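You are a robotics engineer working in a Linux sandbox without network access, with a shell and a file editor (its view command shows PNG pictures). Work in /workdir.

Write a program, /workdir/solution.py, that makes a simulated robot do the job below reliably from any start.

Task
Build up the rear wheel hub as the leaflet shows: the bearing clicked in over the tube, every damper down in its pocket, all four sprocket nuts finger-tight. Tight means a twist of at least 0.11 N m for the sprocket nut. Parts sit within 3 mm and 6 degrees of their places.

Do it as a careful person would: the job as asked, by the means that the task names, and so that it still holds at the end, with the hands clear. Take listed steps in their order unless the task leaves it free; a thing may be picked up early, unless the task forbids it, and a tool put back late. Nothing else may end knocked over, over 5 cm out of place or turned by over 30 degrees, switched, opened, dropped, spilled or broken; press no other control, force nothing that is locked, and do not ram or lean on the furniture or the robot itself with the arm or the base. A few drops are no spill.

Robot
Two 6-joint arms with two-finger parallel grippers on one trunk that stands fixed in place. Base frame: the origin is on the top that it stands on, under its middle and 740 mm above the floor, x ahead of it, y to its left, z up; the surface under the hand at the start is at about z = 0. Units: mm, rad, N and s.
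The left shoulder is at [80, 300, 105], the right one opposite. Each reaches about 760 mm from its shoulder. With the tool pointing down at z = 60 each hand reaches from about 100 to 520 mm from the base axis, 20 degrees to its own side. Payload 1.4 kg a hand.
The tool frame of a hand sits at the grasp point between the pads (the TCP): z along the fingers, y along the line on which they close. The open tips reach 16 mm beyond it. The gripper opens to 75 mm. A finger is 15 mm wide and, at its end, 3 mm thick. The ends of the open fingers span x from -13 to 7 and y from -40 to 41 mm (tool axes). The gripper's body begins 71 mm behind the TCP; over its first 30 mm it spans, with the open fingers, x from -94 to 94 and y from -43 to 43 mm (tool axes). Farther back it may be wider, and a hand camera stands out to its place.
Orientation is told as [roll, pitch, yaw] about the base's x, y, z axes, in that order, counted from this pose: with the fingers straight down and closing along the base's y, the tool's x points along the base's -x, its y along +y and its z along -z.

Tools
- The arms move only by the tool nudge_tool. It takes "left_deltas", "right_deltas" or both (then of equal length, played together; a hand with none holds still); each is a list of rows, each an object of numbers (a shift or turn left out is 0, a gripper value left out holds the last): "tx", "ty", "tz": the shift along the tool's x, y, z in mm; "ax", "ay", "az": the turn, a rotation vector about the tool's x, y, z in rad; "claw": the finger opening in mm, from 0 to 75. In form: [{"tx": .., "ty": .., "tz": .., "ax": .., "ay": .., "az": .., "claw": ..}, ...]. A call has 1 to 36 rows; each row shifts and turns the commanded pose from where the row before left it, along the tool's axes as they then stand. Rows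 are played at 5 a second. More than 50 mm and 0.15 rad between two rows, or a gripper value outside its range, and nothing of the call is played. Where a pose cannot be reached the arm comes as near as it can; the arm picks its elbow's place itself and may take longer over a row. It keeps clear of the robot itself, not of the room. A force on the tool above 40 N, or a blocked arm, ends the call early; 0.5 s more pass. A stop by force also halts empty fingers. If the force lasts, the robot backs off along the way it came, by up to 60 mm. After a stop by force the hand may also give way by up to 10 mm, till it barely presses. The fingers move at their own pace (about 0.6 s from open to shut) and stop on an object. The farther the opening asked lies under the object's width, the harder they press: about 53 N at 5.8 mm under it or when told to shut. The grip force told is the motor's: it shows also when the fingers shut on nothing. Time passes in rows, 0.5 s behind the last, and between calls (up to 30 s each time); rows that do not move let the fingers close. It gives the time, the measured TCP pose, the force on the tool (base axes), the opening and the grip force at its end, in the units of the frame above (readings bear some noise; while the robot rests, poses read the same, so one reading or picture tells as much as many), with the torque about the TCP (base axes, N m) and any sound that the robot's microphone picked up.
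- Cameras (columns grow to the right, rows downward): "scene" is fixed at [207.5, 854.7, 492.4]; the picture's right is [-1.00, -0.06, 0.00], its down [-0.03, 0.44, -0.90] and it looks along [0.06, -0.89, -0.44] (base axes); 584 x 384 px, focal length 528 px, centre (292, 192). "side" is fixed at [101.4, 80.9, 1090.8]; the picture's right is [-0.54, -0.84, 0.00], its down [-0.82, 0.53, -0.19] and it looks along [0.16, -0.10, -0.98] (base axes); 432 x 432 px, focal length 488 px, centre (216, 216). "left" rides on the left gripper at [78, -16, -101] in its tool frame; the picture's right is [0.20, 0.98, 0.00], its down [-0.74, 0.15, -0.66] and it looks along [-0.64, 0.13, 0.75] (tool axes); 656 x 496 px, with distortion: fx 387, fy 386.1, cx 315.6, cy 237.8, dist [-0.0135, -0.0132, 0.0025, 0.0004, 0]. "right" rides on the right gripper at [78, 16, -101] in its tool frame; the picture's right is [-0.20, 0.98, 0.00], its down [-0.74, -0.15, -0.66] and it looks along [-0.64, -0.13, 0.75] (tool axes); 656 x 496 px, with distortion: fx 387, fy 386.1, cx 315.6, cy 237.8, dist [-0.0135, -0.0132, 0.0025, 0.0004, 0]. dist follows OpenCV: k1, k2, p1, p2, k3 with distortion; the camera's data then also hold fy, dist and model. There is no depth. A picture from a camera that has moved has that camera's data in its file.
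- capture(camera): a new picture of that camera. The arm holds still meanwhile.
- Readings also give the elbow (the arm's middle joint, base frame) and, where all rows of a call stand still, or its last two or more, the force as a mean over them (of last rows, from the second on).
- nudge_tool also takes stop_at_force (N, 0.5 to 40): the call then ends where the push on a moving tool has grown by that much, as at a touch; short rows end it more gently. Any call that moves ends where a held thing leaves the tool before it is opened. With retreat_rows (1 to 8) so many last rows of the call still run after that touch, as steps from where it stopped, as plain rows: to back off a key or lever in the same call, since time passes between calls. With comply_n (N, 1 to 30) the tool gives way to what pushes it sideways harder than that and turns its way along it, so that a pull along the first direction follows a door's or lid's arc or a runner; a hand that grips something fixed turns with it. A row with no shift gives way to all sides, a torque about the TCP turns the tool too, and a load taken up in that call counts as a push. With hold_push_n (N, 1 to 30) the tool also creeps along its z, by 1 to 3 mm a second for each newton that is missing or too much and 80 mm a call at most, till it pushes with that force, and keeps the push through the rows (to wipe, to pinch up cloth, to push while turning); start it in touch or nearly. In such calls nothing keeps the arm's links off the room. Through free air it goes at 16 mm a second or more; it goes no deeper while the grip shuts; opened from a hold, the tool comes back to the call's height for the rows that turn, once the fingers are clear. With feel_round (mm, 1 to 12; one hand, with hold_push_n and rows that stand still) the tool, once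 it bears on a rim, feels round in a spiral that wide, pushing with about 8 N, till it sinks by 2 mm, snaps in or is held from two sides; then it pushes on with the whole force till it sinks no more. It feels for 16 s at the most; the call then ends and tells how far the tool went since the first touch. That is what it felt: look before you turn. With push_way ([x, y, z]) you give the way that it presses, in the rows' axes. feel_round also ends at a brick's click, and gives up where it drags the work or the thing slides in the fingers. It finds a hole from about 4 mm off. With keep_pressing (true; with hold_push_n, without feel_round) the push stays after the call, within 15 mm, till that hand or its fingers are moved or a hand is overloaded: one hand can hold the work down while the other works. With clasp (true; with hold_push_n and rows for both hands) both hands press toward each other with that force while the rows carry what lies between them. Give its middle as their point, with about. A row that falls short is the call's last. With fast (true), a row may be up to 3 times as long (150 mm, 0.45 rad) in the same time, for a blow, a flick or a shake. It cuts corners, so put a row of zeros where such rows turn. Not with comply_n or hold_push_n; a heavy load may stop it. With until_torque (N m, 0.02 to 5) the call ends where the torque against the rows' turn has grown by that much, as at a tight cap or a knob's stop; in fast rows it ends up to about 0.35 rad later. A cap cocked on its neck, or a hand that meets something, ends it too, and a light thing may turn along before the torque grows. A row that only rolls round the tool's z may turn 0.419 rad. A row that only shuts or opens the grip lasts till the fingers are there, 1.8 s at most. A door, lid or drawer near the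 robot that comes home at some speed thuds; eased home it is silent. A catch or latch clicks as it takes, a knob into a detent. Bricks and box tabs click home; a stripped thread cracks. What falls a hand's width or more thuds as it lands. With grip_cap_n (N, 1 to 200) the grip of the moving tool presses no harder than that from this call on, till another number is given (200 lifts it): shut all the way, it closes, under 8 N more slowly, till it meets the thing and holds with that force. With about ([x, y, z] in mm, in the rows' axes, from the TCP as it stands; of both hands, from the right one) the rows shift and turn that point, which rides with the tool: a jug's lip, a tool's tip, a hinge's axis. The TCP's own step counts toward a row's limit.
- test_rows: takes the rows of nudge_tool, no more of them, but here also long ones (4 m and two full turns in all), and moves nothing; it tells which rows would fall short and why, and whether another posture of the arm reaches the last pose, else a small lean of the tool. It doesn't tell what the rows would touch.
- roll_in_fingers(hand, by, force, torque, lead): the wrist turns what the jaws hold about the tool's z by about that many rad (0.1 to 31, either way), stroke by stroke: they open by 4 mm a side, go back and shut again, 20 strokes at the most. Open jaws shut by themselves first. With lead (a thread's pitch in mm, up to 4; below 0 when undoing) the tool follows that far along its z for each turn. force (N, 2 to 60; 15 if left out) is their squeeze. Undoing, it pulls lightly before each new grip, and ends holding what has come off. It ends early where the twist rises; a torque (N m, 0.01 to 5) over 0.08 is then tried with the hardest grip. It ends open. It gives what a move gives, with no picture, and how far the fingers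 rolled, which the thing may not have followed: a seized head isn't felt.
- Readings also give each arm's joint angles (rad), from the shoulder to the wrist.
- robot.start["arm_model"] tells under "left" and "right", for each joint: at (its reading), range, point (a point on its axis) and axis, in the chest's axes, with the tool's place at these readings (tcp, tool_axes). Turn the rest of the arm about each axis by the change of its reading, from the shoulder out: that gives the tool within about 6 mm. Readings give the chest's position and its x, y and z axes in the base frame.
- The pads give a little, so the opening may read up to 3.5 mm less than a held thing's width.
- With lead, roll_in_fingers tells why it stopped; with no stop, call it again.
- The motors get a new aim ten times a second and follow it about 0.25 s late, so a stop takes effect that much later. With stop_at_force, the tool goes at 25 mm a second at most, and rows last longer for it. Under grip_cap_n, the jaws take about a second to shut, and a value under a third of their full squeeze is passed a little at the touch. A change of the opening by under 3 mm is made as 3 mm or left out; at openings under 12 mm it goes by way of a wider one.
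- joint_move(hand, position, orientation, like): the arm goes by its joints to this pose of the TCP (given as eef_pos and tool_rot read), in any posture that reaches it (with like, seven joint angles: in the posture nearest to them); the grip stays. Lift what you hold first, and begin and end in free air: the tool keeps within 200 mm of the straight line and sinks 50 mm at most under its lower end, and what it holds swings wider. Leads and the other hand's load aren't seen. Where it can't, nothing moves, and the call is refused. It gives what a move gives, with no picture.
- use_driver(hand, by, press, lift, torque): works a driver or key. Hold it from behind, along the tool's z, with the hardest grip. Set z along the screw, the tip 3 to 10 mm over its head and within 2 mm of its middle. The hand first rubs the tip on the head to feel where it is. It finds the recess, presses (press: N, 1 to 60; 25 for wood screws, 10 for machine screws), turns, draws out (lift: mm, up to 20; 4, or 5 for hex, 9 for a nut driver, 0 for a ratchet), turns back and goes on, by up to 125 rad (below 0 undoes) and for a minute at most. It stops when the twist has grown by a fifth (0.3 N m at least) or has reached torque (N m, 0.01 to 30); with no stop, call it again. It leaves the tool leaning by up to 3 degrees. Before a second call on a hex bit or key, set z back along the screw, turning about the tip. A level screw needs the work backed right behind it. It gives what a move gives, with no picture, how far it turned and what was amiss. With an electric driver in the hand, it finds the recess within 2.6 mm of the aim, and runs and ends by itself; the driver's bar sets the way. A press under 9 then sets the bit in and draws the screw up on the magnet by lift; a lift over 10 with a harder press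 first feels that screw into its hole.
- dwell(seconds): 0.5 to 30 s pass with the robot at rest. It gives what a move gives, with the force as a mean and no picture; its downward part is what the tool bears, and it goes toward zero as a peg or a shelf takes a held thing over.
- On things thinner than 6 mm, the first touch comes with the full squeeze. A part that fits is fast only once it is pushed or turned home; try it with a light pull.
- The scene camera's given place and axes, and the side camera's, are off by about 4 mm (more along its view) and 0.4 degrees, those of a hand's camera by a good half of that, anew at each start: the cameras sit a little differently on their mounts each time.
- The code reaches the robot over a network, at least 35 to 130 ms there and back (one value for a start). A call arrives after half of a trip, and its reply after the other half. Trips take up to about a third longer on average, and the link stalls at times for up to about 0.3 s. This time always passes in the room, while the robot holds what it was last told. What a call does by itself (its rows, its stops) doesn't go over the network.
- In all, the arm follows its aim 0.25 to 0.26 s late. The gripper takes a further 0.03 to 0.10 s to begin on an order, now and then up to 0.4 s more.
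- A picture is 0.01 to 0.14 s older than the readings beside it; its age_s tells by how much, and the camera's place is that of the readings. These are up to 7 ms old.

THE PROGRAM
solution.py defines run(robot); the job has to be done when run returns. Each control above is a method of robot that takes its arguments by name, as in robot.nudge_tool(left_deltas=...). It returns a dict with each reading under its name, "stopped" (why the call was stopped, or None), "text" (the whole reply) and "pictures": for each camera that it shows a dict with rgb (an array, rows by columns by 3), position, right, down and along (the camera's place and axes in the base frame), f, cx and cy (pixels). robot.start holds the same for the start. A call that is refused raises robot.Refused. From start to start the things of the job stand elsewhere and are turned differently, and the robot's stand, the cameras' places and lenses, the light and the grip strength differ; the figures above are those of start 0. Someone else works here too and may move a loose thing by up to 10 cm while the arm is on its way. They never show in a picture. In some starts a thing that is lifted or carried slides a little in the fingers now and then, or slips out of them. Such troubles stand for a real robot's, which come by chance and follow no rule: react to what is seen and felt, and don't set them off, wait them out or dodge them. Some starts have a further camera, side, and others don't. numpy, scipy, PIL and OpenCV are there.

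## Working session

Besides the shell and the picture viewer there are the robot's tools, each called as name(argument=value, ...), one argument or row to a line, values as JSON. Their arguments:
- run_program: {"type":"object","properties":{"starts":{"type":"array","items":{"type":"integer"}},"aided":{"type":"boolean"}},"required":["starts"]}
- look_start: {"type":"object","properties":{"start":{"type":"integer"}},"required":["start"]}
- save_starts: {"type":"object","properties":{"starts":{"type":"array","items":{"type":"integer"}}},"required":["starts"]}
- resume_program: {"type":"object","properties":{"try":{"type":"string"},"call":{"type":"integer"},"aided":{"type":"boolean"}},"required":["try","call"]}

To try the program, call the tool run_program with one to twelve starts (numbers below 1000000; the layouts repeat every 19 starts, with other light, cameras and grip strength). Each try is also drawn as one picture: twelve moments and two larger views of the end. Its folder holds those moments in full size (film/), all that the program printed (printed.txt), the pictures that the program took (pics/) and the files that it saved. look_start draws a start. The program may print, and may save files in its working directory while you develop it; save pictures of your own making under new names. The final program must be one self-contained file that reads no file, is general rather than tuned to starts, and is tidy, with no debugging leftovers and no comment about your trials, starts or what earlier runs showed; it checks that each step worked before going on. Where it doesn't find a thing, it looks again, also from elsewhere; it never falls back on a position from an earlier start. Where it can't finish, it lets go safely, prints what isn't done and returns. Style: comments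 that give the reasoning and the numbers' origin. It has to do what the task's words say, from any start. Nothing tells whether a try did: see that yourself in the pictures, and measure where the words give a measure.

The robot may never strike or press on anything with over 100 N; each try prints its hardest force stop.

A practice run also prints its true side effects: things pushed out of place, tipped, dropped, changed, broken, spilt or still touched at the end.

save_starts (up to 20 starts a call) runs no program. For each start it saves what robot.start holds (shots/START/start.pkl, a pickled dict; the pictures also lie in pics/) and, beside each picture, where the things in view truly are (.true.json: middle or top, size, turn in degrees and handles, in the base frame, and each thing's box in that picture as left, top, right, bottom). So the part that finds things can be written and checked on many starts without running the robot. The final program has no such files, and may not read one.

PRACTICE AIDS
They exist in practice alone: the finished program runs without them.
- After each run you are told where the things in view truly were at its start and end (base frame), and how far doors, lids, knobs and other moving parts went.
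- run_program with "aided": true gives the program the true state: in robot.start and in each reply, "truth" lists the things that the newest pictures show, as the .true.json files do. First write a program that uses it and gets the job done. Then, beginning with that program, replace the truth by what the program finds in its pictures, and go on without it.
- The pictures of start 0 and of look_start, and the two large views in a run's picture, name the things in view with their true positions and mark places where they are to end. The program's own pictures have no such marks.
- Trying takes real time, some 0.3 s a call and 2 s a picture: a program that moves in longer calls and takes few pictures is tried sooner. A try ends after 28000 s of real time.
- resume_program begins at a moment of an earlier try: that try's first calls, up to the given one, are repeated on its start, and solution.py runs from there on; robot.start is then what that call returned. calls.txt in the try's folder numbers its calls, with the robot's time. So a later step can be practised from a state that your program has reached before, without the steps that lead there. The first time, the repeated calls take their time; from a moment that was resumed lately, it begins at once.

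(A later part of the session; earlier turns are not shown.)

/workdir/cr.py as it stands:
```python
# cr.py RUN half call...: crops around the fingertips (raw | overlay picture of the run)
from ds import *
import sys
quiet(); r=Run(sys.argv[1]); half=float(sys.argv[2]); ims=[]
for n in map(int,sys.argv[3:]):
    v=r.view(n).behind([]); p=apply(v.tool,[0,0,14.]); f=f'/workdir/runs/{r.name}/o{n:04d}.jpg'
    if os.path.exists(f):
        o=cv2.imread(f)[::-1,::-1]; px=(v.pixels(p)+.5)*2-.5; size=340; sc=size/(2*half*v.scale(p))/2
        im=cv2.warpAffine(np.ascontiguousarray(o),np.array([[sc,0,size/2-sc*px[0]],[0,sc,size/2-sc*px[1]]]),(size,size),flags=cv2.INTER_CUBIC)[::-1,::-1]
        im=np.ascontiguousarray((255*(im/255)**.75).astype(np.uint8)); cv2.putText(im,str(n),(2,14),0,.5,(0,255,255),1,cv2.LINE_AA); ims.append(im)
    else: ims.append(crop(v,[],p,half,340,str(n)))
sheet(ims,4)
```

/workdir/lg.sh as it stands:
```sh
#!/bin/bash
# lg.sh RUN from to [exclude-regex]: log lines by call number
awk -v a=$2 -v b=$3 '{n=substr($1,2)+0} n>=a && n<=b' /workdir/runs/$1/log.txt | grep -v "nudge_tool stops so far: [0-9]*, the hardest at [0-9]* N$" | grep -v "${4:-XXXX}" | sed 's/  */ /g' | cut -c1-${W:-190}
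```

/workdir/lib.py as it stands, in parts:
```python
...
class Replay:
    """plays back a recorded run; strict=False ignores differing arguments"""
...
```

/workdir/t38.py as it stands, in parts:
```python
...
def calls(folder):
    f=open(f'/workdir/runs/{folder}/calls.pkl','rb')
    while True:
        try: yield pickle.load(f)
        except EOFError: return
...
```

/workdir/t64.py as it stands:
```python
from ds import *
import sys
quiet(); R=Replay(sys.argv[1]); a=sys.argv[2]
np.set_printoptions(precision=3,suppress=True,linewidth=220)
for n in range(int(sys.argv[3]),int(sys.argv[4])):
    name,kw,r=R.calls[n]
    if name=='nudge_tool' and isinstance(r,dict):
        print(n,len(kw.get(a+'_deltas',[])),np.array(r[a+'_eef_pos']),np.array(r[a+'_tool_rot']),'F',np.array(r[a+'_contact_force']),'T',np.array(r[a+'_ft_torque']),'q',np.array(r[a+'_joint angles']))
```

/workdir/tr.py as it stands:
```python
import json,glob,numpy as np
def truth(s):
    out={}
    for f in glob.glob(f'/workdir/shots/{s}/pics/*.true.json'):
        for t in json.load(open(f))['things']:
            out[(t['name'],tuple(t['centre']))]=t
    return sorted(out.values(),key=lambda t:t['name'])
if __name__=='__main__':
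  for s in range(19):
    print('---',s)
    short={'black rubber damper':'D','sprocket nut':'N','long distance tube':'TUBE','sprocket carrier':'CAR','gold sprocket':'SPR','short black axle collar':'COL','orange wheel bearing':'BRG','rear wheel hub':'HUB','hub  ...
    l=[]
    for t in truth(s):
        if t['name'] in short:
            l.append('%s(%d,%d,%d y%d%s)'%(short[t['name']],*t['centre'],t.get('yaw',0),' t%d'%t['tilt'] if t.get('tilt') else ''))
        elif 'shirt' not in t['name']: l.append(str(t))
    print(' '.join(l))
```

resume_program(
  try="045_start245",
  call=114,
  aided=true,
)

```text
start 245: the program ran to its end; ended at 197 s after 12 calls; force stops 0; side effects: rh damper is still touched; picture: runs/046_start245/film.png
truly, at the start (base frame, mm): long distance tube middle [176.0, 36.0, 22.0], turned 174.0 degrees; black rubber damper middle [402.0, -154.0, 22.0], turned -111.0 degrees; black rubber damper middle [359.0, -327.0, 15.0], turned 89.0 degrees; black rubber damper middle [268.0, -286.0, 22.0], turned -95.0 degrees; sprocket carrier middle [280.0, 220.0, 33.0], turned -90.0 degrees; gold sprocket middle [392.0, 332.0, 29.0], turned -90.0 degrees; short black axle collar middle [170.0, -223.0, 12.0], turned 178.0 degrees; orange wheel bearing middle [169.0, 95.0, 6.0], turned -136.0 degrees; sprocket nut middle [483.0, -108.0, 19.0], turned 170.0 degrees; sprocket nut middle [499.0, -157.0, 7.0], turned -162.0 degrees; sprocket nut middle [183.0, -112.0, 7.0], turned -29.0 degrees; sprocket nut middle [377.0, -283.0, 19.0], turned -22.0 degrees; hub parts board middle [350.0, 60.0, 13.0], turned -90.0 degrees; rear wheel hub middle [315.0, 60.0, 49.0], turned -90.0 degrees; hub leaflet middle [625.0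, 60.0, 133.0], turned -90.0 degrees; orange shop t-shirt middle [408.0, 633.0, 44.0], its own corners (two of the hem, then the upper outer ends) [[400.0, 727.0, 3.0], [426.0, 623.0, 2.0], [279.0, 714.0, 12.0], [467.0, 702.0, 1.0]], the middle of its top edge [376.0, 523.0, 5.0], 12% lying open
truly, at the end (base frame, mm): long distance tube middle [316.0, 60.0, 48.0], turned -151.0 degrees; black rubber damper middle [352.0, 64.0, 91.0], turned 6.0 degrees; black rubber damper middle [402.0, -154.0, 22.0], turned -111.0 degrees; black rubber damper middle [359.0, -327.0, 15.0], turned 89.0 degrees; black rubber damper middle [268.0, -286.0, 22.0], turned -95.0 degrees; sprocket carrier middle [280.0, 220.0, 33.0], turned -90.0 degrees; gold sprocket middle [392.0, 332.0, 29.0], turned -90.0 degrees; short black axle collar middle [170.0, -223.0, 12.0], turned 178.0 degrees; orange wheel bearing middle [315.0, 60.0, 76.0], turned -132.0 degrees; sprocket nut middle [483.0, -108.0, 19.0], turned 170.0 degrees; sprocket nut middle [499.0, -157.0, 7.0], turned -162.0 degrees; sprocket nut middle [183.0, -112.0, 7.0], turned -29.0 degrees; sprocket nut middle [377.0, -283.0, 19.0], turned -22.0 degrees; rear wheel hub middle [315.0, 60.0, 49.0], turned -90.0 degrees; hub parts board middle [350.0, 60.0, 13.0], turned -90.0 degrees; hub leaflet middle [625.0, 60.0, 133.0], turned -90.0 degrees
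me': 'orange wheel bearing', 'centre': [315.0, 60.0, 76.0], 'yaw': -132.0, 'tilt': 0, 'foot_top_z': [70.0, 82.0]}
0 {'name': 'rear wheel hub', 'centre': [315.0, 60.0, 49.0], 'yaw': -90.0, 'tilt': 0, 'foot_top_z': [14.0, 84.0]}
0 {'name': 'hub leaflet', 'centre': [625.0, 60.0, 133.0], 'yaw': -90.0, 'tilt': 0, 'foot_top_z': [0.0, 265.0]}
[0, 0, -3] [344.3, 64.3, 111.3] [1.3, -1.8, 17.1] [0.14, 0.29, 0.0] 28.8 None
1 {'name': 'black rubber damper', 'centre': [352.0, 63.0, 91.0], 'yaw': 6.0, 'tilt': 3, 'foot_top_z': [79.0, 103.0]}
1 {'name': 'orange wheel bearing', 'centre': [315.0, 60.0, 76.0], 'yaw': -132.0, 'tilt': 0, 'foot_top_z': [70.0, 82.0]}
1 {'name': 'rear wheel hub', 'centre': [315.0, 60.0, 49.0], 'yaw': -90.0, 'tilt': 0, 'foot_top_z': [14.0, 84.0]}
1 {'name': 'hub leaflet', 'centre': [625.0, 60.0, 133.0], 'yaw': -90.0, 'tilt': 0, 'foot_top_z': [0.0, 265.0]}
[0, 0, -3] [344.2, 64.4, 110.6] [0.1, -0.6, 20.7] [0.16, 0.38, -0.01] 28.8 None
2 {'name': 'black rubber damper', 'centre': [352.0, 64.0, 91.0], 'yaw': 6.0, 'tilt': 3, 'foot_top_z': [80.0, 103.0]}
2 {'name': 'orange wheel bearing', 'centre': [315.0, 60.0, 76.0], 'yaw': -132.0, 'tilt': 0, 'foot_top_z': [70.0, 82.0]}
2 {'name': 'rear wheel hub', 'centre': [315.0, 60.0, 49.0], 'yaw': -90.0, 'tilt': 0, 'foot_top_z': [14.0, 84.0]}
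2 {'name': 'hub leaflet', 'centre': [625.0, 60.0, 133.0], 'yaw': -90.0, 'tilt': 0, 'foot_top_z': [0.0, 265.0]}
[0, 0, -3] [343.7, 65.7, 109.2] [0.5, -0.4, 24.5] [0.17, 0.48, 0.01] 28.8 None
3 {'name': 'black rubber damper', 'centre': [352.0, 64.0, 91.0], 'yaw': 6.0, 'tilt': 3, 'foot_top_z': [80.0, 103.0]}
3 {'name': 'orange wheel bearing', 'centre': [315.0, 60.0, 76.0], 'yaw': -132.0, 'tilt': 0, 'foot_top_z': [70.0, 82.0]}
3 {'name': 'rear wheel hub', 'centre': [315.0, 60.0, 49.0], 'yaw': -90.0, 'tilt': 0, 'foot_top_z': [14.0, 84.0]}
3 {'name': 'hub leaflet', 'centre': [625.0, 60.0, 133.0], 'yaw': -90.0, 'tilt': 0, 'foot_top_z': [0.0, 265.0]}
[0, 0, -3] [343.1, 66.1, 107.9] [-0.8, -1.2, 27.3] [0.23, 0.51, -0.01] 28.8 None
4 {'name': 'black rubber damper', 'centre': [352.0, 64.0, 91.0], 'yaw': 6.0, 'tilt': 3, 'foot_top_z': [79.0, 103.0]}
4 {'name': 'orange wheel bearing', 'centre': [315.0, 60.0, 76.0], 'yaw': -132.0, 'tilt': 0, 'foot_top_z': [70.0, 82.0]}
4 {'name': 'rear wheel hub', 'centre': [315.0, 60.0, 49.0], 'yaw': -90.0, 'tilt': 0, 'foot_top_z': [14.0, 84.0]}
4 {'name': 'hub leaflet', 'centre': [625.0, 60.0, 133.0], 'yaw': -90.0, 'tilt': 0, 'foot_top_z': [0.0, 265.0]}
```

```bash
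cd /workdir && cat > dev/x1.py <<'E'
import numpy as np
from scipy.spatial.transform import Rotation
def run(robot):
    def show(tag):
        r = robot.capture(camera='left')
        for t in r['truth']:
            if 'damper' in t['name'] and t['centre'][2] > 35:
                print(tag, t['centre'], t['yaw'], t['tilt'], t['foot_top_z'], t.get('size'), t.get('box'))
    def move(d, w=(0, 0, 0), rows=2):
        r = last[0]
        R = Rotation.from_euler('xyz', r['left_tool_rot']).as_matrix() @ np.diag([-1., 1, -1])
        v = R.T @ np.array(d, float); u = R.T @ np.radians(w)
        last[0] = r = robot.nudge_tool(left_deltas=[dict(tx=v[0], ty=v[1], tz=v[2], ax=u[0], ay=u[1], az=u[2])] + [{}] * rows)
        print(d, w, r['left_eef_pos'], r['left_tool_rot'])
    last = [robot.nudge_tool(left_deltas=[{}] * 3)]
    show('0')
    move([0, 0, 22]); show('up')
    for w in ((6, 0, 0), (-6, 0, 0), (-6, 0, 0), (6, 0, 0), (0, 6, 0), (0, -6, 0), (0, -6, 0)):
        move([0, 0, 0], w); show('  ')
E
cp dev/x1.py solution.py; cat runs/046_start245/printed.txt | head -5; ls runs/046_start245/pics
```

```text
[344.4, 63.8, 111.7] [2.3, -1.8, 11.7] [0.09, 0.2, -0.04]
0 {'name': 'black rubber damper', 'centre': [352.0, 63.0, 91.0], 'yaw': 6.0, 'tilt': 3, 'foot_top_z': [79.0, 103.0]}
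0 {'name': 'orange wheel bearing', 'centre': [315.0, 60.0, 76.0], 'yaw': -132.0, 'tilt': 0, 'foot_top_z': [70.0, 82.0]}
0 {'name': 'rear wheel hub', 'centre': [315.0, 60.0, 49.0], 'yaw': -90.0, 'tilt': 0, 'foot_top_z': [14.0, 84.0]}
0 {'name': 'hub leaflet', 'centre': [625.0, 60.0, 133.0], 'yaw': -90.0, 'tilt': 0, 'foot_top_z': [0.0, 265.0]}
138_left.json
138_left.png
140_left.json
140_left.png
143_left.json
143_left.png
145_left.json
145_left.png
147_left.json
147_left.png
149_left.json
149_left.png
150_scene.json
150_scene.png
151_side.json
151_side.png
```

resume_program(
  try="045_start245",
  call=114,
  aided=true,
)

```text
start 245: the program ran to its end; ended at 202 s after 18 calls; force stops 0; side effects: rh damper is still touched; picture: runs/047_start245/film.png
truly, at the start (base frame, mm): long distance tube middle [176.0, 36.0, 22.0], turned 174.0 degrees; black rubber damper middle [402.0, -154.0, 22.0], turned -111.0 degrees; black rubber damper middle [359.0, -327.0, 15.0], turned 89.0 degrees; black rubber damper middle [268.0, -286.0, 22.0], turned -95.0 degrees; sprocket carrier middle [280.0, 220.0, 33.0], turned -90.0 degrees; gold sprocket middle [392.0, 332.0, 29.0], turned -90.0 degrees; short black axle collar middle [170.0, -223.0, 12.0], turned 178.0 degrees; orange wheel bearing middle [169.0, 95.0, 6.0], turned -136.0 degrees; sprocket nut middle [483.0, -108.0, 19.0], turned 170.0 degrees; sprocket nut middle [499.0, -157.0, 7.0], turned -162.0 degrees; sprocket nut middle [183.0, -112.0, 7.0], turned -29.0 degrees; sprocket nut middle [377.0, -283.0, 19.0], turned -22.0 degrees; hub parts board middle [350.0, 60.0, 13.0], turned -90.0 degrees; rear wheel hub middle [315.0, 60.0, 49.0], turned -90.0 degrees; hub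 leaflet middle [625.0, 60.0, 133.0], turned -90.0 degrees; orange shop t-shirt middle [408.0, 633.0, 44.0], its own corners (two of the hem, then the upper outer ends) [[400.0, 727.0, 3.0], [426.0, 623.0, 2.0], [279.0, 714.0, 12.0], [467.0, 702.0, 1.0]], the middle of its top edge [376.0, 523.0, 5.0], 12% lying open
truly, at the end (base frame, mm): long distance tube middle [316.0, 60.0, 48.0], turned -151.0 degrees; black rubber damper middle [355.0, 63.0, 106.0], turned 6.0 degrees; black rubber damper middle [402.0, -154.0, 22.0], turned -111.0 degrees; black rubber damper middle [359.0, -327.0, 15.0], turned 89.0 degrees; black rubber damper middle [268.0, -286.0, 22.0], turned -95.0 degrees; sprocket carrier middle [280.0, 220.0, 33.0], turned -90.0 degrees; gold sprocket middle [392.0, 332.0, 29.0], turned -90.0 degrees; short black axle collar middle [170.0, -223.0, 12.0], turned 178.0 degrees; orange wheel bearing middle [315.0, 60.0, 76.0], turned -132.0 degrees; sprocket nut middle [483.0, -108.0, 19.0], turned 170.0 degrees; sprocket nut middle [499.0, -157.0, 7.0], turned -162.0 degrees; sprocket nut middle [183.0, -112.0, 7.0], turned -29.0 degrees; sprocket nut middle [377.0, -283.0, 19.0], turned -22.0 degrees; rear wheel hub middle [315.0, 60.0, 49.0], turned -90.0 degrees; hub parts board middle [350.0, 60.0, 13.0], turned -90.0 degrees; hub leaflet middle [625.0, 60.0, 133.0], turned -90.0 degrees
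0 [352.0, 63.0, 91.0] 6.0 3 [79.0, 103.0] [34.0, 74.0, 20.0] None
[0, 0, 22] (0, 0, 0) [345.0, 64.2, 128.4] [0.057, -0.178, -1.192]
up [352.0, 63.0, 107.0] 6.0 3 [95.0, 119.0] [34.0, 74.0, 20.0] None
[0, 0, 0] (6, 0, 0) [345.6, 63.6, 129.6] [0.092, -0.089, -1.203]
   [354.0, 65.0, 108.0] 5.0 8 [92.0, 123.0] [34.0, 74.0, 20.0] None
[0, 0, 0] (-6, 0, 0) [345.3, 63.4, 128.5] [0.059, -0.171, -1.19]
   [352.0, 62.0, 107.0] 6.0 3 [95.0, 119.0] [34.0, 74.0, 20.0] None
[0, 0, 0] (-6, 0, 0) [345.2, 64.2, 129.2] [0.016, -0.272, -1.176]
   [352.0, 61.0, 108.0] 7.0 4 [95.0, 120.0] [34.0, 74.0, 20.0] None
[0, 0, 0] (6, 0, 0) [345.7, 63.4, 129.3] [0.056, -0.18, -1.196]
   [354.0, 63.0, 108.0] 6.0 2 [96.0, 120.0] [34.0, 74.0, 20.0] None
[0, 0, 0] (0, 6, 0) [345.8, 63.3, 128.9] [-0.04, -0.141, -1.178]
   [351.0, 61.0, 108.0] 6.0 5 [95.0, 121.0] [34.0, 74.0, 20.0] None
[0, 0, 0] (0, -6, 0) [345.4, 63.7, 128.5] [0.054, -0.178, -1.19]
   [353.0, 63.0, 107.0] 6.0 3 [95.0, 118.0] [34.0, 74.0, 20.0] None
[0, 0, 0] (0, -6, 0) [344.9, 63.5, 128.3] [0.148, -0.213, -1.211]
   [355.0, 63.0, 106.0] 6.0 7 [92.0, 119.0] [34.0, 74.0, 20.0] None
```

```bash
cd /workdir && W=230 ./lg.sh 045_start236 468 506 "at \[" | cut -c1-260; cat ed.py
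```

```text
[469 2889s] checkpoint left2
[469 2890s] PLAN nut [386. 20. 18.] 0 left lean -4 cost 4.25 True [-32. 32. 48.]
[474 2902s] other (-40, 0.19) (-25, 0.22, 99)
[474 2902s] see nut (-40, 0.19, True, array([ -0. , -0.28, -41.63, -1.39, 3.94, 0.16]), 'z', 11.994662762317379)
[474 2902s] TROUBLE the nut isn't where it was
[478 2915s] seek ['nut'] left [370. 86. 258.] [('nut', array([375., 84., 18.]), 179)]
[478 2921s] PLAN nut [375. 84. 18.] 179 left lean 132 cost 37.46 False [210. 160. 20.]
[481 2936s] other (31, 0.63) (50, 0.74, 0)
[481 2936s] see nut (31, 0.63, True, array([ -0.15, 0.26, -33.93, 4.26, -2.14, 0.44]), 'z', 25.23240531776821)
[484 2941s] other (29, 0.57) (44, 0.65, 0)
[484 2941s] see nut (29, 0.57, True, array([ 0.53, -0.13, 11.45, -1.79, -2.03, -0.81]), 'z', 24.417465151130852)
[487 2946s] took nut 13.4 [-0.01 -0.12 -0.06 0.36 -0.19 0.55]
[489 2951s] held nut 0.55 46 0.73 [ 0.25 3.01 -0.99 -0.21 0.51 -0.11] 13.4
[489 2955s] onward False inf [210. 100. 20.] 90
[495 2975s] > nudge_tool left hand out of reach, approached as far as the arm can: row 3 (row 3: the arm would meet the robot's body; short by 6.0 mm and 0.0 rad)
[496 2976s] TROUBLE the left hand can't get there
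[497 2977s] > nudge_tool left hand out of reach, approached as far as the arm can: row 1 (row 1: the arm would meet the robot's body; short by 6.0 mm and 0.0 rad)
[498 2977s] TROUBLE the left hand can't get there
[499 2978s] > nudge_tool left hand out of reach, approached as far as the arm can: row 1 (row 1: the arm would meet the robot's body; short by 6.0 mm and 0.0 rad)
[500 2978s] TROUBLE the left hand can't get there
[501 2979s] > nudge_tool left hand out of reach, approached as far as the arm can: row 1 (row 1: the arm would meet the robot's body; short by 6.0 mm and 0.0 rad)
[502 2980s] TROUBLE the left hand can't get there
[503 2980s] > nudge_tool left hand out of reach, approached as far as the arm can: row 1 (row 1: the arm would meet the robot's body; short by 6.0 mm and 0.0 rad)
[504 2981s] TROUBLE the left hand can't get there
[505 2982s] > nudge_tool left hand out of reach, approached as far as the arm can: row 1 (row 1: the arm would meet the robot's body; short by 7.0 mm and 0.0 rad)
[506 2982s] TROUBLE the left hand can't get there
def sub(f,a,b,n=1):
    f='/workdir/src/'+[x for x in __import__('os').listdir('/workdir/src') if x.startswith(f)][0]
    s=open(f).read(); assert s.count(a)>=1,(f,a); assert n==0 or s.count(a)==n,(f,a,s.count(a)); open(f,'w').write(s.replace(a,b))
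def between(f,a,b,new):
    f='/workdir/src/'+[x for x in __import__('os').listdir('/workdir/src') if x.startswith(f)][0]
    s=open(f).read(); assert s.count(a)==1,(f,a,s.count(a)); i=s.index(a); j=s.index(b,i) if b else len(s); open(f,'w').write(s[:i]+new+s[j:])
```

```bash
cd /workdir && python3 t64.py 045_start236 left 488 500; python3 - <<'E'
from ds import *
R=Replay('045_start236')
for n in range(490,499):
    name,kw,r=R.calls[n]; print(n,name,{k:([{a:round(b,2) for a,b in row.items()} for row in v][:8] if 'deltas' in k else v) for k,v in kw.items()} if n>=494 else '', r['text'].split('\n')[-3:] if isinstance(r,dict) and n>494 else '')
E
python3 cr.py 045_start236 30 478 481 484 489
```

```text
488 6 [361.2  94.2  66.6] [ 0.026 -0.81  -0.923] F [ 2.4 -2.3  0.1] T [ 0.   -0.01  0.01] q [ 0.511 -0.089  0.     2.314  0.141  1.3   -0.291]
491 24 [191.6  89.7  58.6] [0.044 0.731 3.138] F [-0.1  0.9 -2.6] T [-0.05 -0.02  0.03] q [ 1.63  -0.103  0.     2.506  0.731  2.304 -1.536]
492 2 [192.2  89.6  43.6] [0.042 0.731 3.137] F [0.2 0.7 0.9] T [0.07 0.04 0.  ] q [ 1.627 -0.059  0.     2.541  0.648  2.304 -1.539]
493 3 [194.8  90.3  36.1] [ 0.049  0.756 -3.142] F [-0.3  0.4  3.1] T [ 0.01  0.04 -0.04] q [ 1.627 -0.026  0.     2.569  0.586  2.328 -1.539]
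494 2 [194.5  91.   35.9] [ 0.049  0.759 -3.141] F [1.4 1.4 2.2] T [-0.03  0.03 -0.06] q [ 1.628 -0.026  0.     2.571  0.586  2.332 -1.536]
495 8 [187.3  90.3  41. ] [0.045 0.747 3.137] F [ 1.2 -0.3 -1.5] T [ 0.   -0.08 -0.04] q [ 1.658 -0.038  0.     2.545  0.649  2.318 -1.499]
497 5 [187.3  90.2  41. ] [0.045 0.747 3.137] F [ 0.6  0.5 -1.5] T [ 0.01 -0.1  -0.02] q [ 1.658 -0.038  0.     2.545  0.649  2.318 -1.499]
499 5 [187.3  90.2  41. ] [0.045 0.747 3.137] F [ 0.  -1.  -1.2] T [-0.01 -0.09 -0.07] q [ 1.658 -0.038  0.     2.545  0.649  2.318 -1.499]
490 test_rows  
491 nudge_tool  
492 nudge_tool  
493 nudge_tool  
494 nudge_tool {'left_deltas': [{'tx': 0.0, 'ty': 0.0, 'tz': 0.0, 'ax': 0.0, 'ay': 0.0, 'az': 0.0, 'claw': 25.5}, {'tx': 0.0, 'ty': 0.0, 'tz': 0.0, 'ax': 0.0, 'ay': 0.0, 'az': 0.0}]} 
495 nudge_tool {'left_deltas': [{'tx': 0.12, 'ty': 0.27, 'tz': -6.25, 'ax': -0.0, 'ay': -0.0, 'az': 0.0}, {'tx': 0.12, 'ty': 0.27, 'tz': -6.25, 'ax': -0.0, 'ay': -0.0, 'az': 0.0}, {'tx': 0.11, 'ty': 0.27, 'tz': -6.25, 'ax': -0.0, 'ay': -0.0, 'az': 0.0}, {'tx': 0.11, 'ty': 0.26, 'tz': -6.25, 'ax': -0.0, 'ay': -0.0, 'az': 0.0}, {'tx': 0.1, 'ty': 0.26, 'tz': -6.25, 'ax': -0.0, 'ay': -0.0, 'az': 0.0}, {'tx': 0.1, 'ty': 0.26, 'tz': -6.25, 'ax': -0.0, 'ay': -0.0, 'az': 0.0}, {'tx': 0.09, 'ty': 0.26, 'tz': -6.25, 'ax': -0.0, 'ay': -0.0, 'az': 0.0}, {'tx': 1.89, 'ty': 0.79, 'tz': -2.27, 'ax': -0.01, 'ay': -0.0, 'az': -0.01}]} ["left joints allow a turn about the tool's z of: [0.524, 0.0]", 'chest position: [0.0, -0.1, 104.9]', 'chest axes: [[1.0, 0.0, 0.0], [0.0, 1.0, 0.0], [0.0, 0.0, 1.0]]']
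496 joint_move {'hand': 'left', 'position': [187.3, 90.3, 41.0], 'orientation': [0.045, 0.747, 3.137], 'like': [1.658, -0.038, 0.0, 2.545, 0.649, 2.318, -1.499]} 
497 nudge_tool {'left_deltas': [{'tx': -0.14, 'ty': 0.27, 'tz': -6.24, 'ax': -0.0, 'ay': -0.0, 'az': 0.0}, {'tx': -0.14, 'ty': 0.27, 'tz': -6.24, 'ax': -0.0, 'ay': -0.0, 'az': 0.0}, {'tx': -0.15, 'ty': 0.26, 'tz': -6.24, 'ax': -0.0, 'ay': -0.0, 'az': 0.0}, {'tx': -0.15, 'ty': 0.26, 'tz': -6.23, 'ax': -0.0, 'ay': -0.0, 'az': 0.0}, {'tx': 1.95, 'ty': 0.9, 'tz': -2.28, 'ax': -0.01, 'ay': -0.0, 'az': -0.01}]} ["left joints allow a turn about the tool's z of: [0.524, 0.0]", 'chest position: [0.0, -0.1, 104.9]', 'chest axes: [[1.0, 0.0, 0.0], [0.0, 1.0, 0.0], [0.0, 0.0, 1.0]]']
498 joint_move {'hand': 'left', 'position': [187.3, 90.2, 41.0], 'orientation': [0.045, 0.747, 3.137], 'like': [1.658, -0.038, 0.0, 2.545, 0.649, 2.318, -1.499]} 
```

```bash
cd /workdir && cat src/55_parts.py
```

```text
# ---------------------------------------------------------------- finding the small parts

# How each kind can rest on a flat top: (turn from upright, yaws that look different in degrees).
ALL_ROUND, HALF_ROUND = range(0, 360, 15), range(0, 180, 15)
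ON_SIDE, ON_HEAD = turn(Y, 90 * DEG), turn(X, np.pi)
NUT_ON_SIDE = turn(Y, 100 * DEG)  # on its flange and its upper edge, rolled any way
RESTS = {
    TUBE: [(np.eye(4), [0]), (ON_SIDE, HALF_ROUND)],
    COLLAR: [(np.eye(4), [0]), (ON_SIDE, HALF_ROUND)],
    BEARING: [(np.eye(4), [0]), (ON_SIDE, HALF_ROUND)],
    NUT: [(np.eye(4), [0, 15, 30, 45]), (ON_HEAD, [0, 30])]
    + [(NUT_ON_SIDE @ turn(Z, roll * DEG), ALL_ROUND) for roll in (0, 20, 40)],
    DAMPER: [(np.eye(4), ALL_ROUND), (ON_HEAD, ALL_ROUND), (ON_SIDE, ALL_ROUND), (inverse(ON_SIDE), ALL_ROUND)],
}
FARTHEST = 555.0  # a hand that points down reaches 520 mm; beyond lie the leaflet's drawings and chipped paint
LEAST_EDGE = {TUBE: 10, COLLAR: 12, BEARING: 20, NUT: 5, DAMPER: 18}  # mm; about a third of what a clear view gives


def set_on(kind, attitude, x, y, level):
    """The pose of a thing turned so, with its middle over (x, y) and its lowest point on the level."""
    middle = apply(attitude, kind.middle)
    return shift(x - middle[0], y - middle[1], level - apply(attitude, kind.points)[:, 2].min()) @ attitude


def over_board(board, point):
    """How far the point lies inside the board's nearest edge, and the way out over that edge."""
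    local = apply(inverse(board.pose), point)[:2]
    axis = np.argmin(BOARD_HALF - np.abs(local))
    return (BOARD_HALF - np.abs(local))[axis], board.pose[:3, axis] * np.sign(local[axis])


def on_levels(kind, pose, view, board):
    """Where on its line of sight a thing that lies flat can rest: on the board, or on the table beside it."""
    ray, lowest = apply(pose, kind.middle) - place(view.pose), apply(pose, kind.points)[:, 2].min()
    above, beside = (shift(*ray * (level - lowest) / ray[2]) @ pose for level in (BOARD_TOP, 0.0))
    # Where the board's edge runs is known to 3 mm, and the guess may be turned a little.
    borne, clear = beyond_board(board, apply(above, kind.middle)) < 3, beyond_board(board, apply(beside, kind.points)).min() > -6
    return [there for there, can in ((above, borne), (beside, clear)) if can]


def guesses_at(kind, view, pixel, board, rare):
    """The poses that a thing may have whose middle shows at this pixel: (pose, whether it rests flat)."""
    inside, outward = over_board(board, view.on_level(pixel, 15)[0])
    rests = RESTS[kind][:1] if kind in (BEARING, DAMPER) and not rare else RESTS[kind]
    guesses = [(turn(Z, yaw * DEG) @ rest, BOARD_TOP * (inside > 0), True) for rest, yaws in rests for yaw in yaws]
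    if kind in (BEARING, DAMPER) and -32 < inside < 6:
        leans = [turn(np.cross(Z, outward), lean * DEG) for lean in (18, 34, 50)]
        guesses += [(lean @ turn(Z, yaw * DEG), 0.0, False) for lean in leans for yaw in RESTS[kind][0][1]]
    for attitude, level, flat in guesses:
        height = apply(set_on(kind, attitude, 0, 0, level), kind.middle)[2]
        yield set_on(kind, attitude, *view.on_level(pixel, height)[0, :2], level), flat


def evidence(shape, pose, view):
    """How much edge a pose explains: pixels of it that show, less pixels that are missing. Also the mean contrast."""
    edges = carried(pose, view.edges_of(shape, pose))
    edges = edges[~view.on_seams(edges)]
    if len(edges) < 8:
        return 0.0, 0.0
    pixels, normals, polar = view.trace(edges)
    slope = view.contrast(pixels[:, None] + normals[:, None] * np.array([-2.0, 0.0, 2.0])[:, None], normals, polar)
    # A soft slope, as of a shadow or a stain, is no edge.
    sharp = np.maximum(slope[:, 1] - 0.8 * np.minimum(slope[:, 0], slope[:, 2]), 0)
    shown = sharp / (sharp + 1.2 * view.faint)
    apart = np.linalg.norm(pixels[:, None] - pixels, axis=2)
    lengths = 8 / np.maximum(1 - apart / 8, 0).sum(1)
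    score = float(lengths @ (shown - edges[:, 9]))
    return score, score / lengths.sum() + PLAIN


def tones_of(kind, pose, view):
    """The colours on a thing, and those around it."""
    eye = apply(inverse(pose), place(view.pose))
    across = unit(np.cross(kind.middle - eye, [0.3, 0.2, 1]))
    steps = np.linspace(-1, 1, 15) * (kind.radius + 9)
    grid = kind.middle + steps[:, None, None] * across + steps[:, None] * unit(np.cross(across, kind.middle - eye))
    grid = grid.reshape(-1, 3)
    colours = view.sample(view.tone, view.pixels(apply(pose, grid))[None])[0]
    shown = view.shows(apply(pose, grid))
    on, near = (covers(kind.bulk, eye, grid, grown, True) for grown in (-1.0, 4.0))
    return colours[on & shown], colours[~near & shown]


def looks_like(kind, pose, view):
    on, around = tones_of(kind, pose, view)
    if len(on) < 4 or len(around) < 10:
        return False
    brightness = on.mean(1) / np.percentile(around.mean(1), 60)
    # The bearing's seal takes a quarter to a half of its picture. Black is up to 0.88 as bright as the ground, steel from 0.7.
    orange = ((on[:, 0] > 1.15 * on[:, 1]) & (on[:, 1] > 1.09 * on[:, 2])).mean() > 0.14
    toned = np.percentile(brightness, 75) < 0.93 if kind.shape.dark else np.percentile(brightness, 90) > 0.65
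    return toned and orange == (kind is BEARING)


def likeliest(shape, guesses, view, spread, expected=None):
    """The fit that explains the most edge, of those that start from these poses. It also gets that score and contrast."""
    fits = [Fit(shape, guess, [view], spread, (4, 3, 2, 2), prior) for guess, prior in zip(guesses, expected or guesses)]
    for fit in fits:
        fit.score, fit.contrast = evidence(shape, fit.pose, view)
    return max(fits, key=lambda fit: fit.score)


def propped(kind, pose, board):
    """A part that leans has its foot on the table and its underside on the board's edge, which is known to 1.5 mm.

    Returns the function that tells a pose's misfits in that, or None if the part is nowhere near such a pose.
    """
    rim = apply(board.pose, BOARD_RIM[:, :3])
    rim = rim[np.argsort(np.linalg.norm(rim - apply(pose, kind.middle), axis=1))[:60]]

    def misfits(pose):
        local = apply(inverse(pose), rim)
        return np.array([apply(pose, kind.points)[:, 2].min() / 0.7, min(solid.distance(local).min() for solid in kind.bulk) / 1.5])

    return misfits if np.abs(misfits(pose)).max() < 25 else None


class Sighting(Thing):
    """A guess, fitted to some views and weighed. The first view is the one in which it was spotted."""

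    def __init__(self, kind, pose, flat, views, board):
        spread, ties = ([0.01, 0.01, 0.2, 10, 10, 0.7], None) if flat else ([0.2, 0.2, 0.2, 10, 10, 8], propped(kind, pose, board))
        roll = np.r_[0.3 * (kind is NUT) * pose[:3, 2], 0, 0, 0]
        spread = np.diag(np.square(spread)) + np.outer(roll, roll)
        super().__init__(kind, Fit(kind.shape, pose, views, spread, (4, 3, 2, 2), ties=ties).pose, flat)
        self.witnesses = len(views)
        # The calibration leaves the views up to a millimetre at odds.
        poses = [Fit(kind.shape, self.pose, [view], [0.005] * 3 + [0.5] * 3, (2,)).pose if views[1:] else self.pose for view in views]
        scores, contrasts = zip(*(evidence(kind.shape, pose, view) for pose, view in zip(poses, views)))
        self.score, self.contrast = np.mean(scores), np.mean([contrast for contrast in contrasts if contrast] or [0])
        # The score counts pixels; as millimetres of edge it can be held against the part's size.
        scale = np.mean([view.scale(self.middle) for view in views])
        self.sure = self.contrast > 0.55 and self.score > LEAST_EDGE[kind] * scale and looks_like(kind, self.pose, views[0])


def clear_views(views, point, radius):
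    """The views that show all around a point, the nearest and steepest first."""
    ring = np.vstack([point + ring_points(radius, 0, 8), point])
    clear = [view for view in views if view.shows(ring).all()]
    return sorted(clear, key=lambda view: np.linalg.norm(place(view.pose) - point) ** 2 / (view.pose[2, 3] - point[2]))


def polished(guesses, views, board):
    """The best sighting from these and from small turns of them, which get a fit out of a false hold; or None."""
    sightings = []
    for part in guesses:
        kind, coarse, outward = part.kind, [view.coarse(part) for view in views], over_board(board, part.middle)[1]
        yaws = [yaw * Z for yaw in (-8, 8) if kind is DAMPER or abs(part.pose[2, 2]) < 0.5]
        rolls = [roll * part.pose[:3, 2] for roll in (-20, 20) if kind is NUT]
        leans = [lean * np.cross(Z, outward) for lean in (-16, -8, 8, 16) if not part.flat]
        for turning in [0 * Z] + yaws + rolls + leans:
            pose = about(part.middle, turn(turning * DEG)) @ part.pose
            pose = slid(kind.shape, pose, coarse[0], max(5, round(5 * coarse[0].scale(part.middle))))[1]
            for there in on_levels(kind, pose, views[0], board) if part.flat else [pose]:
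                sightings.append(Sighting(kind, Sighting(kind, there, part.flat, coarse, board).pose, part.flat, views, board))
    return max(sightings, key=lambda one: one.score, default=None)


def sightings_at(view, point, kinds, board, rare):
    """The likeliest few of all that may lie near the line of sight to a point."""
    sightings = []
    for kind in kinds:
        coarse = view.coarse(Thing(kind, shift(*point - kind.middle)))
        reach = {DAMPER: 22, TUBE: 18, BEARING: 12}.get(kind, 8) * coarse.scale(point)
        slides = []
        for pose, flat in guesses_at(kind, coarse, coarse.pixels(point), board, rare):
            pose = slid(kind.shape, pose, coarse, reach, max(1.5, reach / 12))[1]
            for there in on_levels(kind, pose, coarse, board) if flat else [pose]:
                there = slid(kind.shape, there, coarse, 2, 1)[1]
                slides.append((evidence(kind.shape, there, coarse)[0], there, flat))
        slides.sort(key=lambda slide: -slide[0])
        sightings += [Sighting(kind, pose, flat, [coarse], board) for _, pose, flat in slides[:6]]
    return sorted((one for one in sightings if looks_like(one.kind, one.pose, view)), key=lambda one: -one.score)[:5]


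def overlap(thing, other):
    points = [apply(one.pose, np.vstack([one.kind.points] + [solid.middle for solid in one.kind.bulk])) for one in (thing, other)]
    return any(solid.distance(apply(inverse(one.pose), inner)).min() < -2.0
               for one, inner in zip((other, thing), points) for solid in one.kind.bulk)


def part_at(view, point, kinds, board, others, known, rare):
    """The likeliest part near the line of sight to a point, or None. Other views have their say where they show the place."""

    def guesses_in(view, point):
        return [one for one in sightings_at(view, point, kinds, board, rare)
                if not any(overlap(one, thing) for thing in known if thing.kind not in (BOARD, MAT))]

    guesses = guesses_in(view, point)
    if not guesses or guesses[0].contrast < 0.45:
        return None
    views = [view] + clear_views([other for other in others if other is not view], guesses[0].middle, 14)[:2]
    sightings = [Sighting(one.kind, one.pose, one.flat, views, board) for one in guesses]
    for again in views[:0:-1]:
        best = max(sightings, key=lambda one: one.score)
        if not 0.45 < best.contrast < 0.7:
            break
        sightings += [Sighting(one.kind, one.pose, one.flat, views, board) for one in guesses_in(again, best.middle)]
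    best = max(sightings, key=lambda one: one.score)
    if 0.48 < best.contrast < 0.7:
        best = max(best, polished([best], views, board) or best, key=lambda one: one.score)
    note("   at", point, len(views), len(sightings), best.kind.name, int(tilt_of(best.pose) / DEG), best.middle.round(), int(best.score), round(best.contrast, 2), best.sure)
    return best if best.sure else None


def odd_spots(view, board, mat):
    """Where the picture stands out from the board, the mat or the table: (how much, point, how much darker)."""
    colours, shown = from_above(view, BOARD_TOP)
    points, logs = map_points(BOARD_TOP), np.log(np.maximum(colours, 0.1))
    parts = np.stack([logs.mean(2), 3 * (logs[..., 0] - logs[..., 1]), 3 * (logs[..., 1] - logs[..., 2])], -1).astype(np.float32)
    off_board = beyond_board(board, points)
    off_mat = np.abs(apply(inverse(mat.pose), points)[..., :2]).max(-1) - MAT_HALF
    odd = np.zeros_like(parts)
    for ground in ((off_board < -1.5) & (off_mat > 3), off_mat < -3, (off_board > 1.5) & (off_board < 170)):
        weight = ground & shown
        if weight.sum() > 200:
            usual = np.median(parts[weight], axis=0)
            plain = (weight & (np.linalg.norm(parts - usual, axis=2) < 0.3)).astype(np.float32)[..., None]
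            smooth = cv2.blur(parts * plain, (31, 31)) + 0.02 * usual
            odd[weight] = (parts - smooth / (cv2.blur(plain, (31, 31))[..., None] + 0.02))[weight]
    size = cv2.GaussianBlur(np.linalg.norm(odd, axis=2), (0, 0), 2.0)
    darkness = cv2.GaussianBlur(-odd[..., 0], (0, 0), 2.0)
    # No part fills two fifths of a square of 100 mm; cloth and the table's edge do.
    crowded = cv2.blur((size > 0.2).astype(np.float32), (51, 51)) > 0.4 * cv2.blur(shown.astype(np.float32), (51, 51))
    return [(size[cell], points[cell], darkness[cell]) for cell in map(tuple, peaks_of(size, 9, 0.2)) if not crowded[cell]]


def find_parts(fresh, views, board, mat, known, missing, rare=False):
    """Tries the odd spots of the fresh views, the plainest first, until a part for each of the missing kinds is found.

    A faint sighting may be a shadow or a corner of something else, so it counts only after all the clear ones.
    """
    missing, found, faint, spots, tried = list(missing), [], [], [], []

    def accept(part):
        if part.kind in missing and not any(overlap(part, other) for other in found):
            found.append(part)
            missing.remove(part.kind)

    for view in fresh:
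        for size, point, darkness in odd_spots(view.behind(known), board, mat):
            if point[0] > FARTHEST:
                continue
            room = view.shows(point + ring_points(28, 0, 8)).mean()
            spots.append((min(size, 0.6) * room ** 2 / np.linalg.norm(place(view.pose) - point), view, point, darkness))
    for _, view, point, darkness in sorted(spots, key=lambda spot: -spot[0]):
        kinds = [kind for kind in RESTS if kind in missing and (darkness > 0.2 or not kind.shape.dark)]
        if not kinds or sum(np.linalg.norm(point - other) < 18 for other in tried) > 1:
            continue
        foot = view.on_level(view.pixels(point), BOARD_TOP if beyond_board(board, point) < 0 else 4.0)
        if view.behind(known + found + [part for part in faint if part.witnesses > 2]).shows(foot, 3.0)[0]:
            tried.append(point)
            part = part_at(view, point, kinds, board, [other.behind(known + found) for other in views], known + found, rare)
            if part and part.contrast > 0.66 and part.score * part.witnesses > 36:
                accept(part)
            elif part:
                faint.append(part)
    for part in sorted(faint, key=lambda part: -(part.contrast - 0.5) * np.sqrt(part.witnesses * part.score)):
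        accept(part)
    return found


# ---------------------------------------------------------------- parts that have dropped on a big thing

DECKS = {HUB: 62.0, CARRIER: 28.0, SPROCKET: 6.0, WHEEL: 28.0}  # about how high on each a dropped part comes to rest


def attitudes_of(kind):
    """How a part may rest on a big thing: (turn from upright, whether it is aslant)."""
    rests = RESTS.get(kind, [(np.eye(4), np.arange(0, 90, 9))])
    slants = {NUT: [], COLLAR: [], TUBE: [], BEARING: [20, 40], DAMPER: [18]}.get(kind, [7, 14, 22])
    yield from ((turn(Z, yaw * DEG) @ rest, False) for rest, yaws in rests for yaw in yaws)
    for slant in slants:
        for axis in ring_points(1, 0, min(slant // 2 + 3, 6 if kind in RESTS else 12)):
            yield from ((turn(axis, slant * DEG) @ turn(Z, yaw * DEG), True) for yaw in rests[0][1])


def fallen_on(view, kind, stand, known):
    """A part that has dropped on the stand, or None. The ground is too busy there for odd spots, so all places are tried."""
    steps, half = np.arange(-60, 61, 30 if kind.radius < 25 else 40), view.coarse(Thing(kind, stand.pose))
    coarse, eye, poses = half.coarse(Thing(kind, stand.pose)), place(view.pose), []
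    twins = np.reshape([thing.middle - eye for thing in known if thing.kind is kind], (-1, 3))
    for x, y, z in apply(stand.pose, [[x, y, DECKS[stand.kind]] for x in steps for y in steps if np.hypot(x, y) < 75]):
        slides = []
        for attitude, aslant in attitudes_of(kind):
            pose = set_on(kind, attitude, x, y, z)
            # Aslant, its low side hangs over an edge.
            pose = shift(z=aslant * (z + 0.3 * kind.height - apply(pose, kind.middle)[2])) @ pose
            merit, pose = slid(kind.shape, pose, coarse, 0.6 * (steps[1] - steps[0]) * coarse.scale(place(pose)))
            if (np.linalg.norm(np.cross(twins, unit(apply(pose, kind.middle) - eye)), axis=1) > 12).all():
                slides.append(((merit - 0.25) * len(coarse.edges_of(kind.shape, pose)), pose))
        poses += [pose for _, pose in sorted(slides, key=lambda slide: -slide[0])[:4]]
    for rough in (coarse, half):
        poses = [Fit(kind.shape, pose, [rough], [0.1, 0.1, 0.2, 10, 10, 6], (4, 3, 2, 2)).pose for pose in poses]
    best = likeliest(kind.shape, poses, view, [0.1, 0.1, 0.2, 10, 10, 3])
    part = Thing(kind, best.pose, False)
    note("   fallen", kind.name, part.middle.round(), int(tilt_of(best.pose) / DEG), round(best.score / view.scale(part.middle)), round(best.contrast, 2), round(best.share, 2))
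    note("view", view, part)
    # False fits among teeth, holes and ribs reach 0.6 in both measures; true ones 0.8.
    sure = best.contrast > 0.67 and best.share > 0.62 and best.score > LEAST_EDGE.get(kind, 50) * view.scale(part.middle)
    return part if sure else None
```

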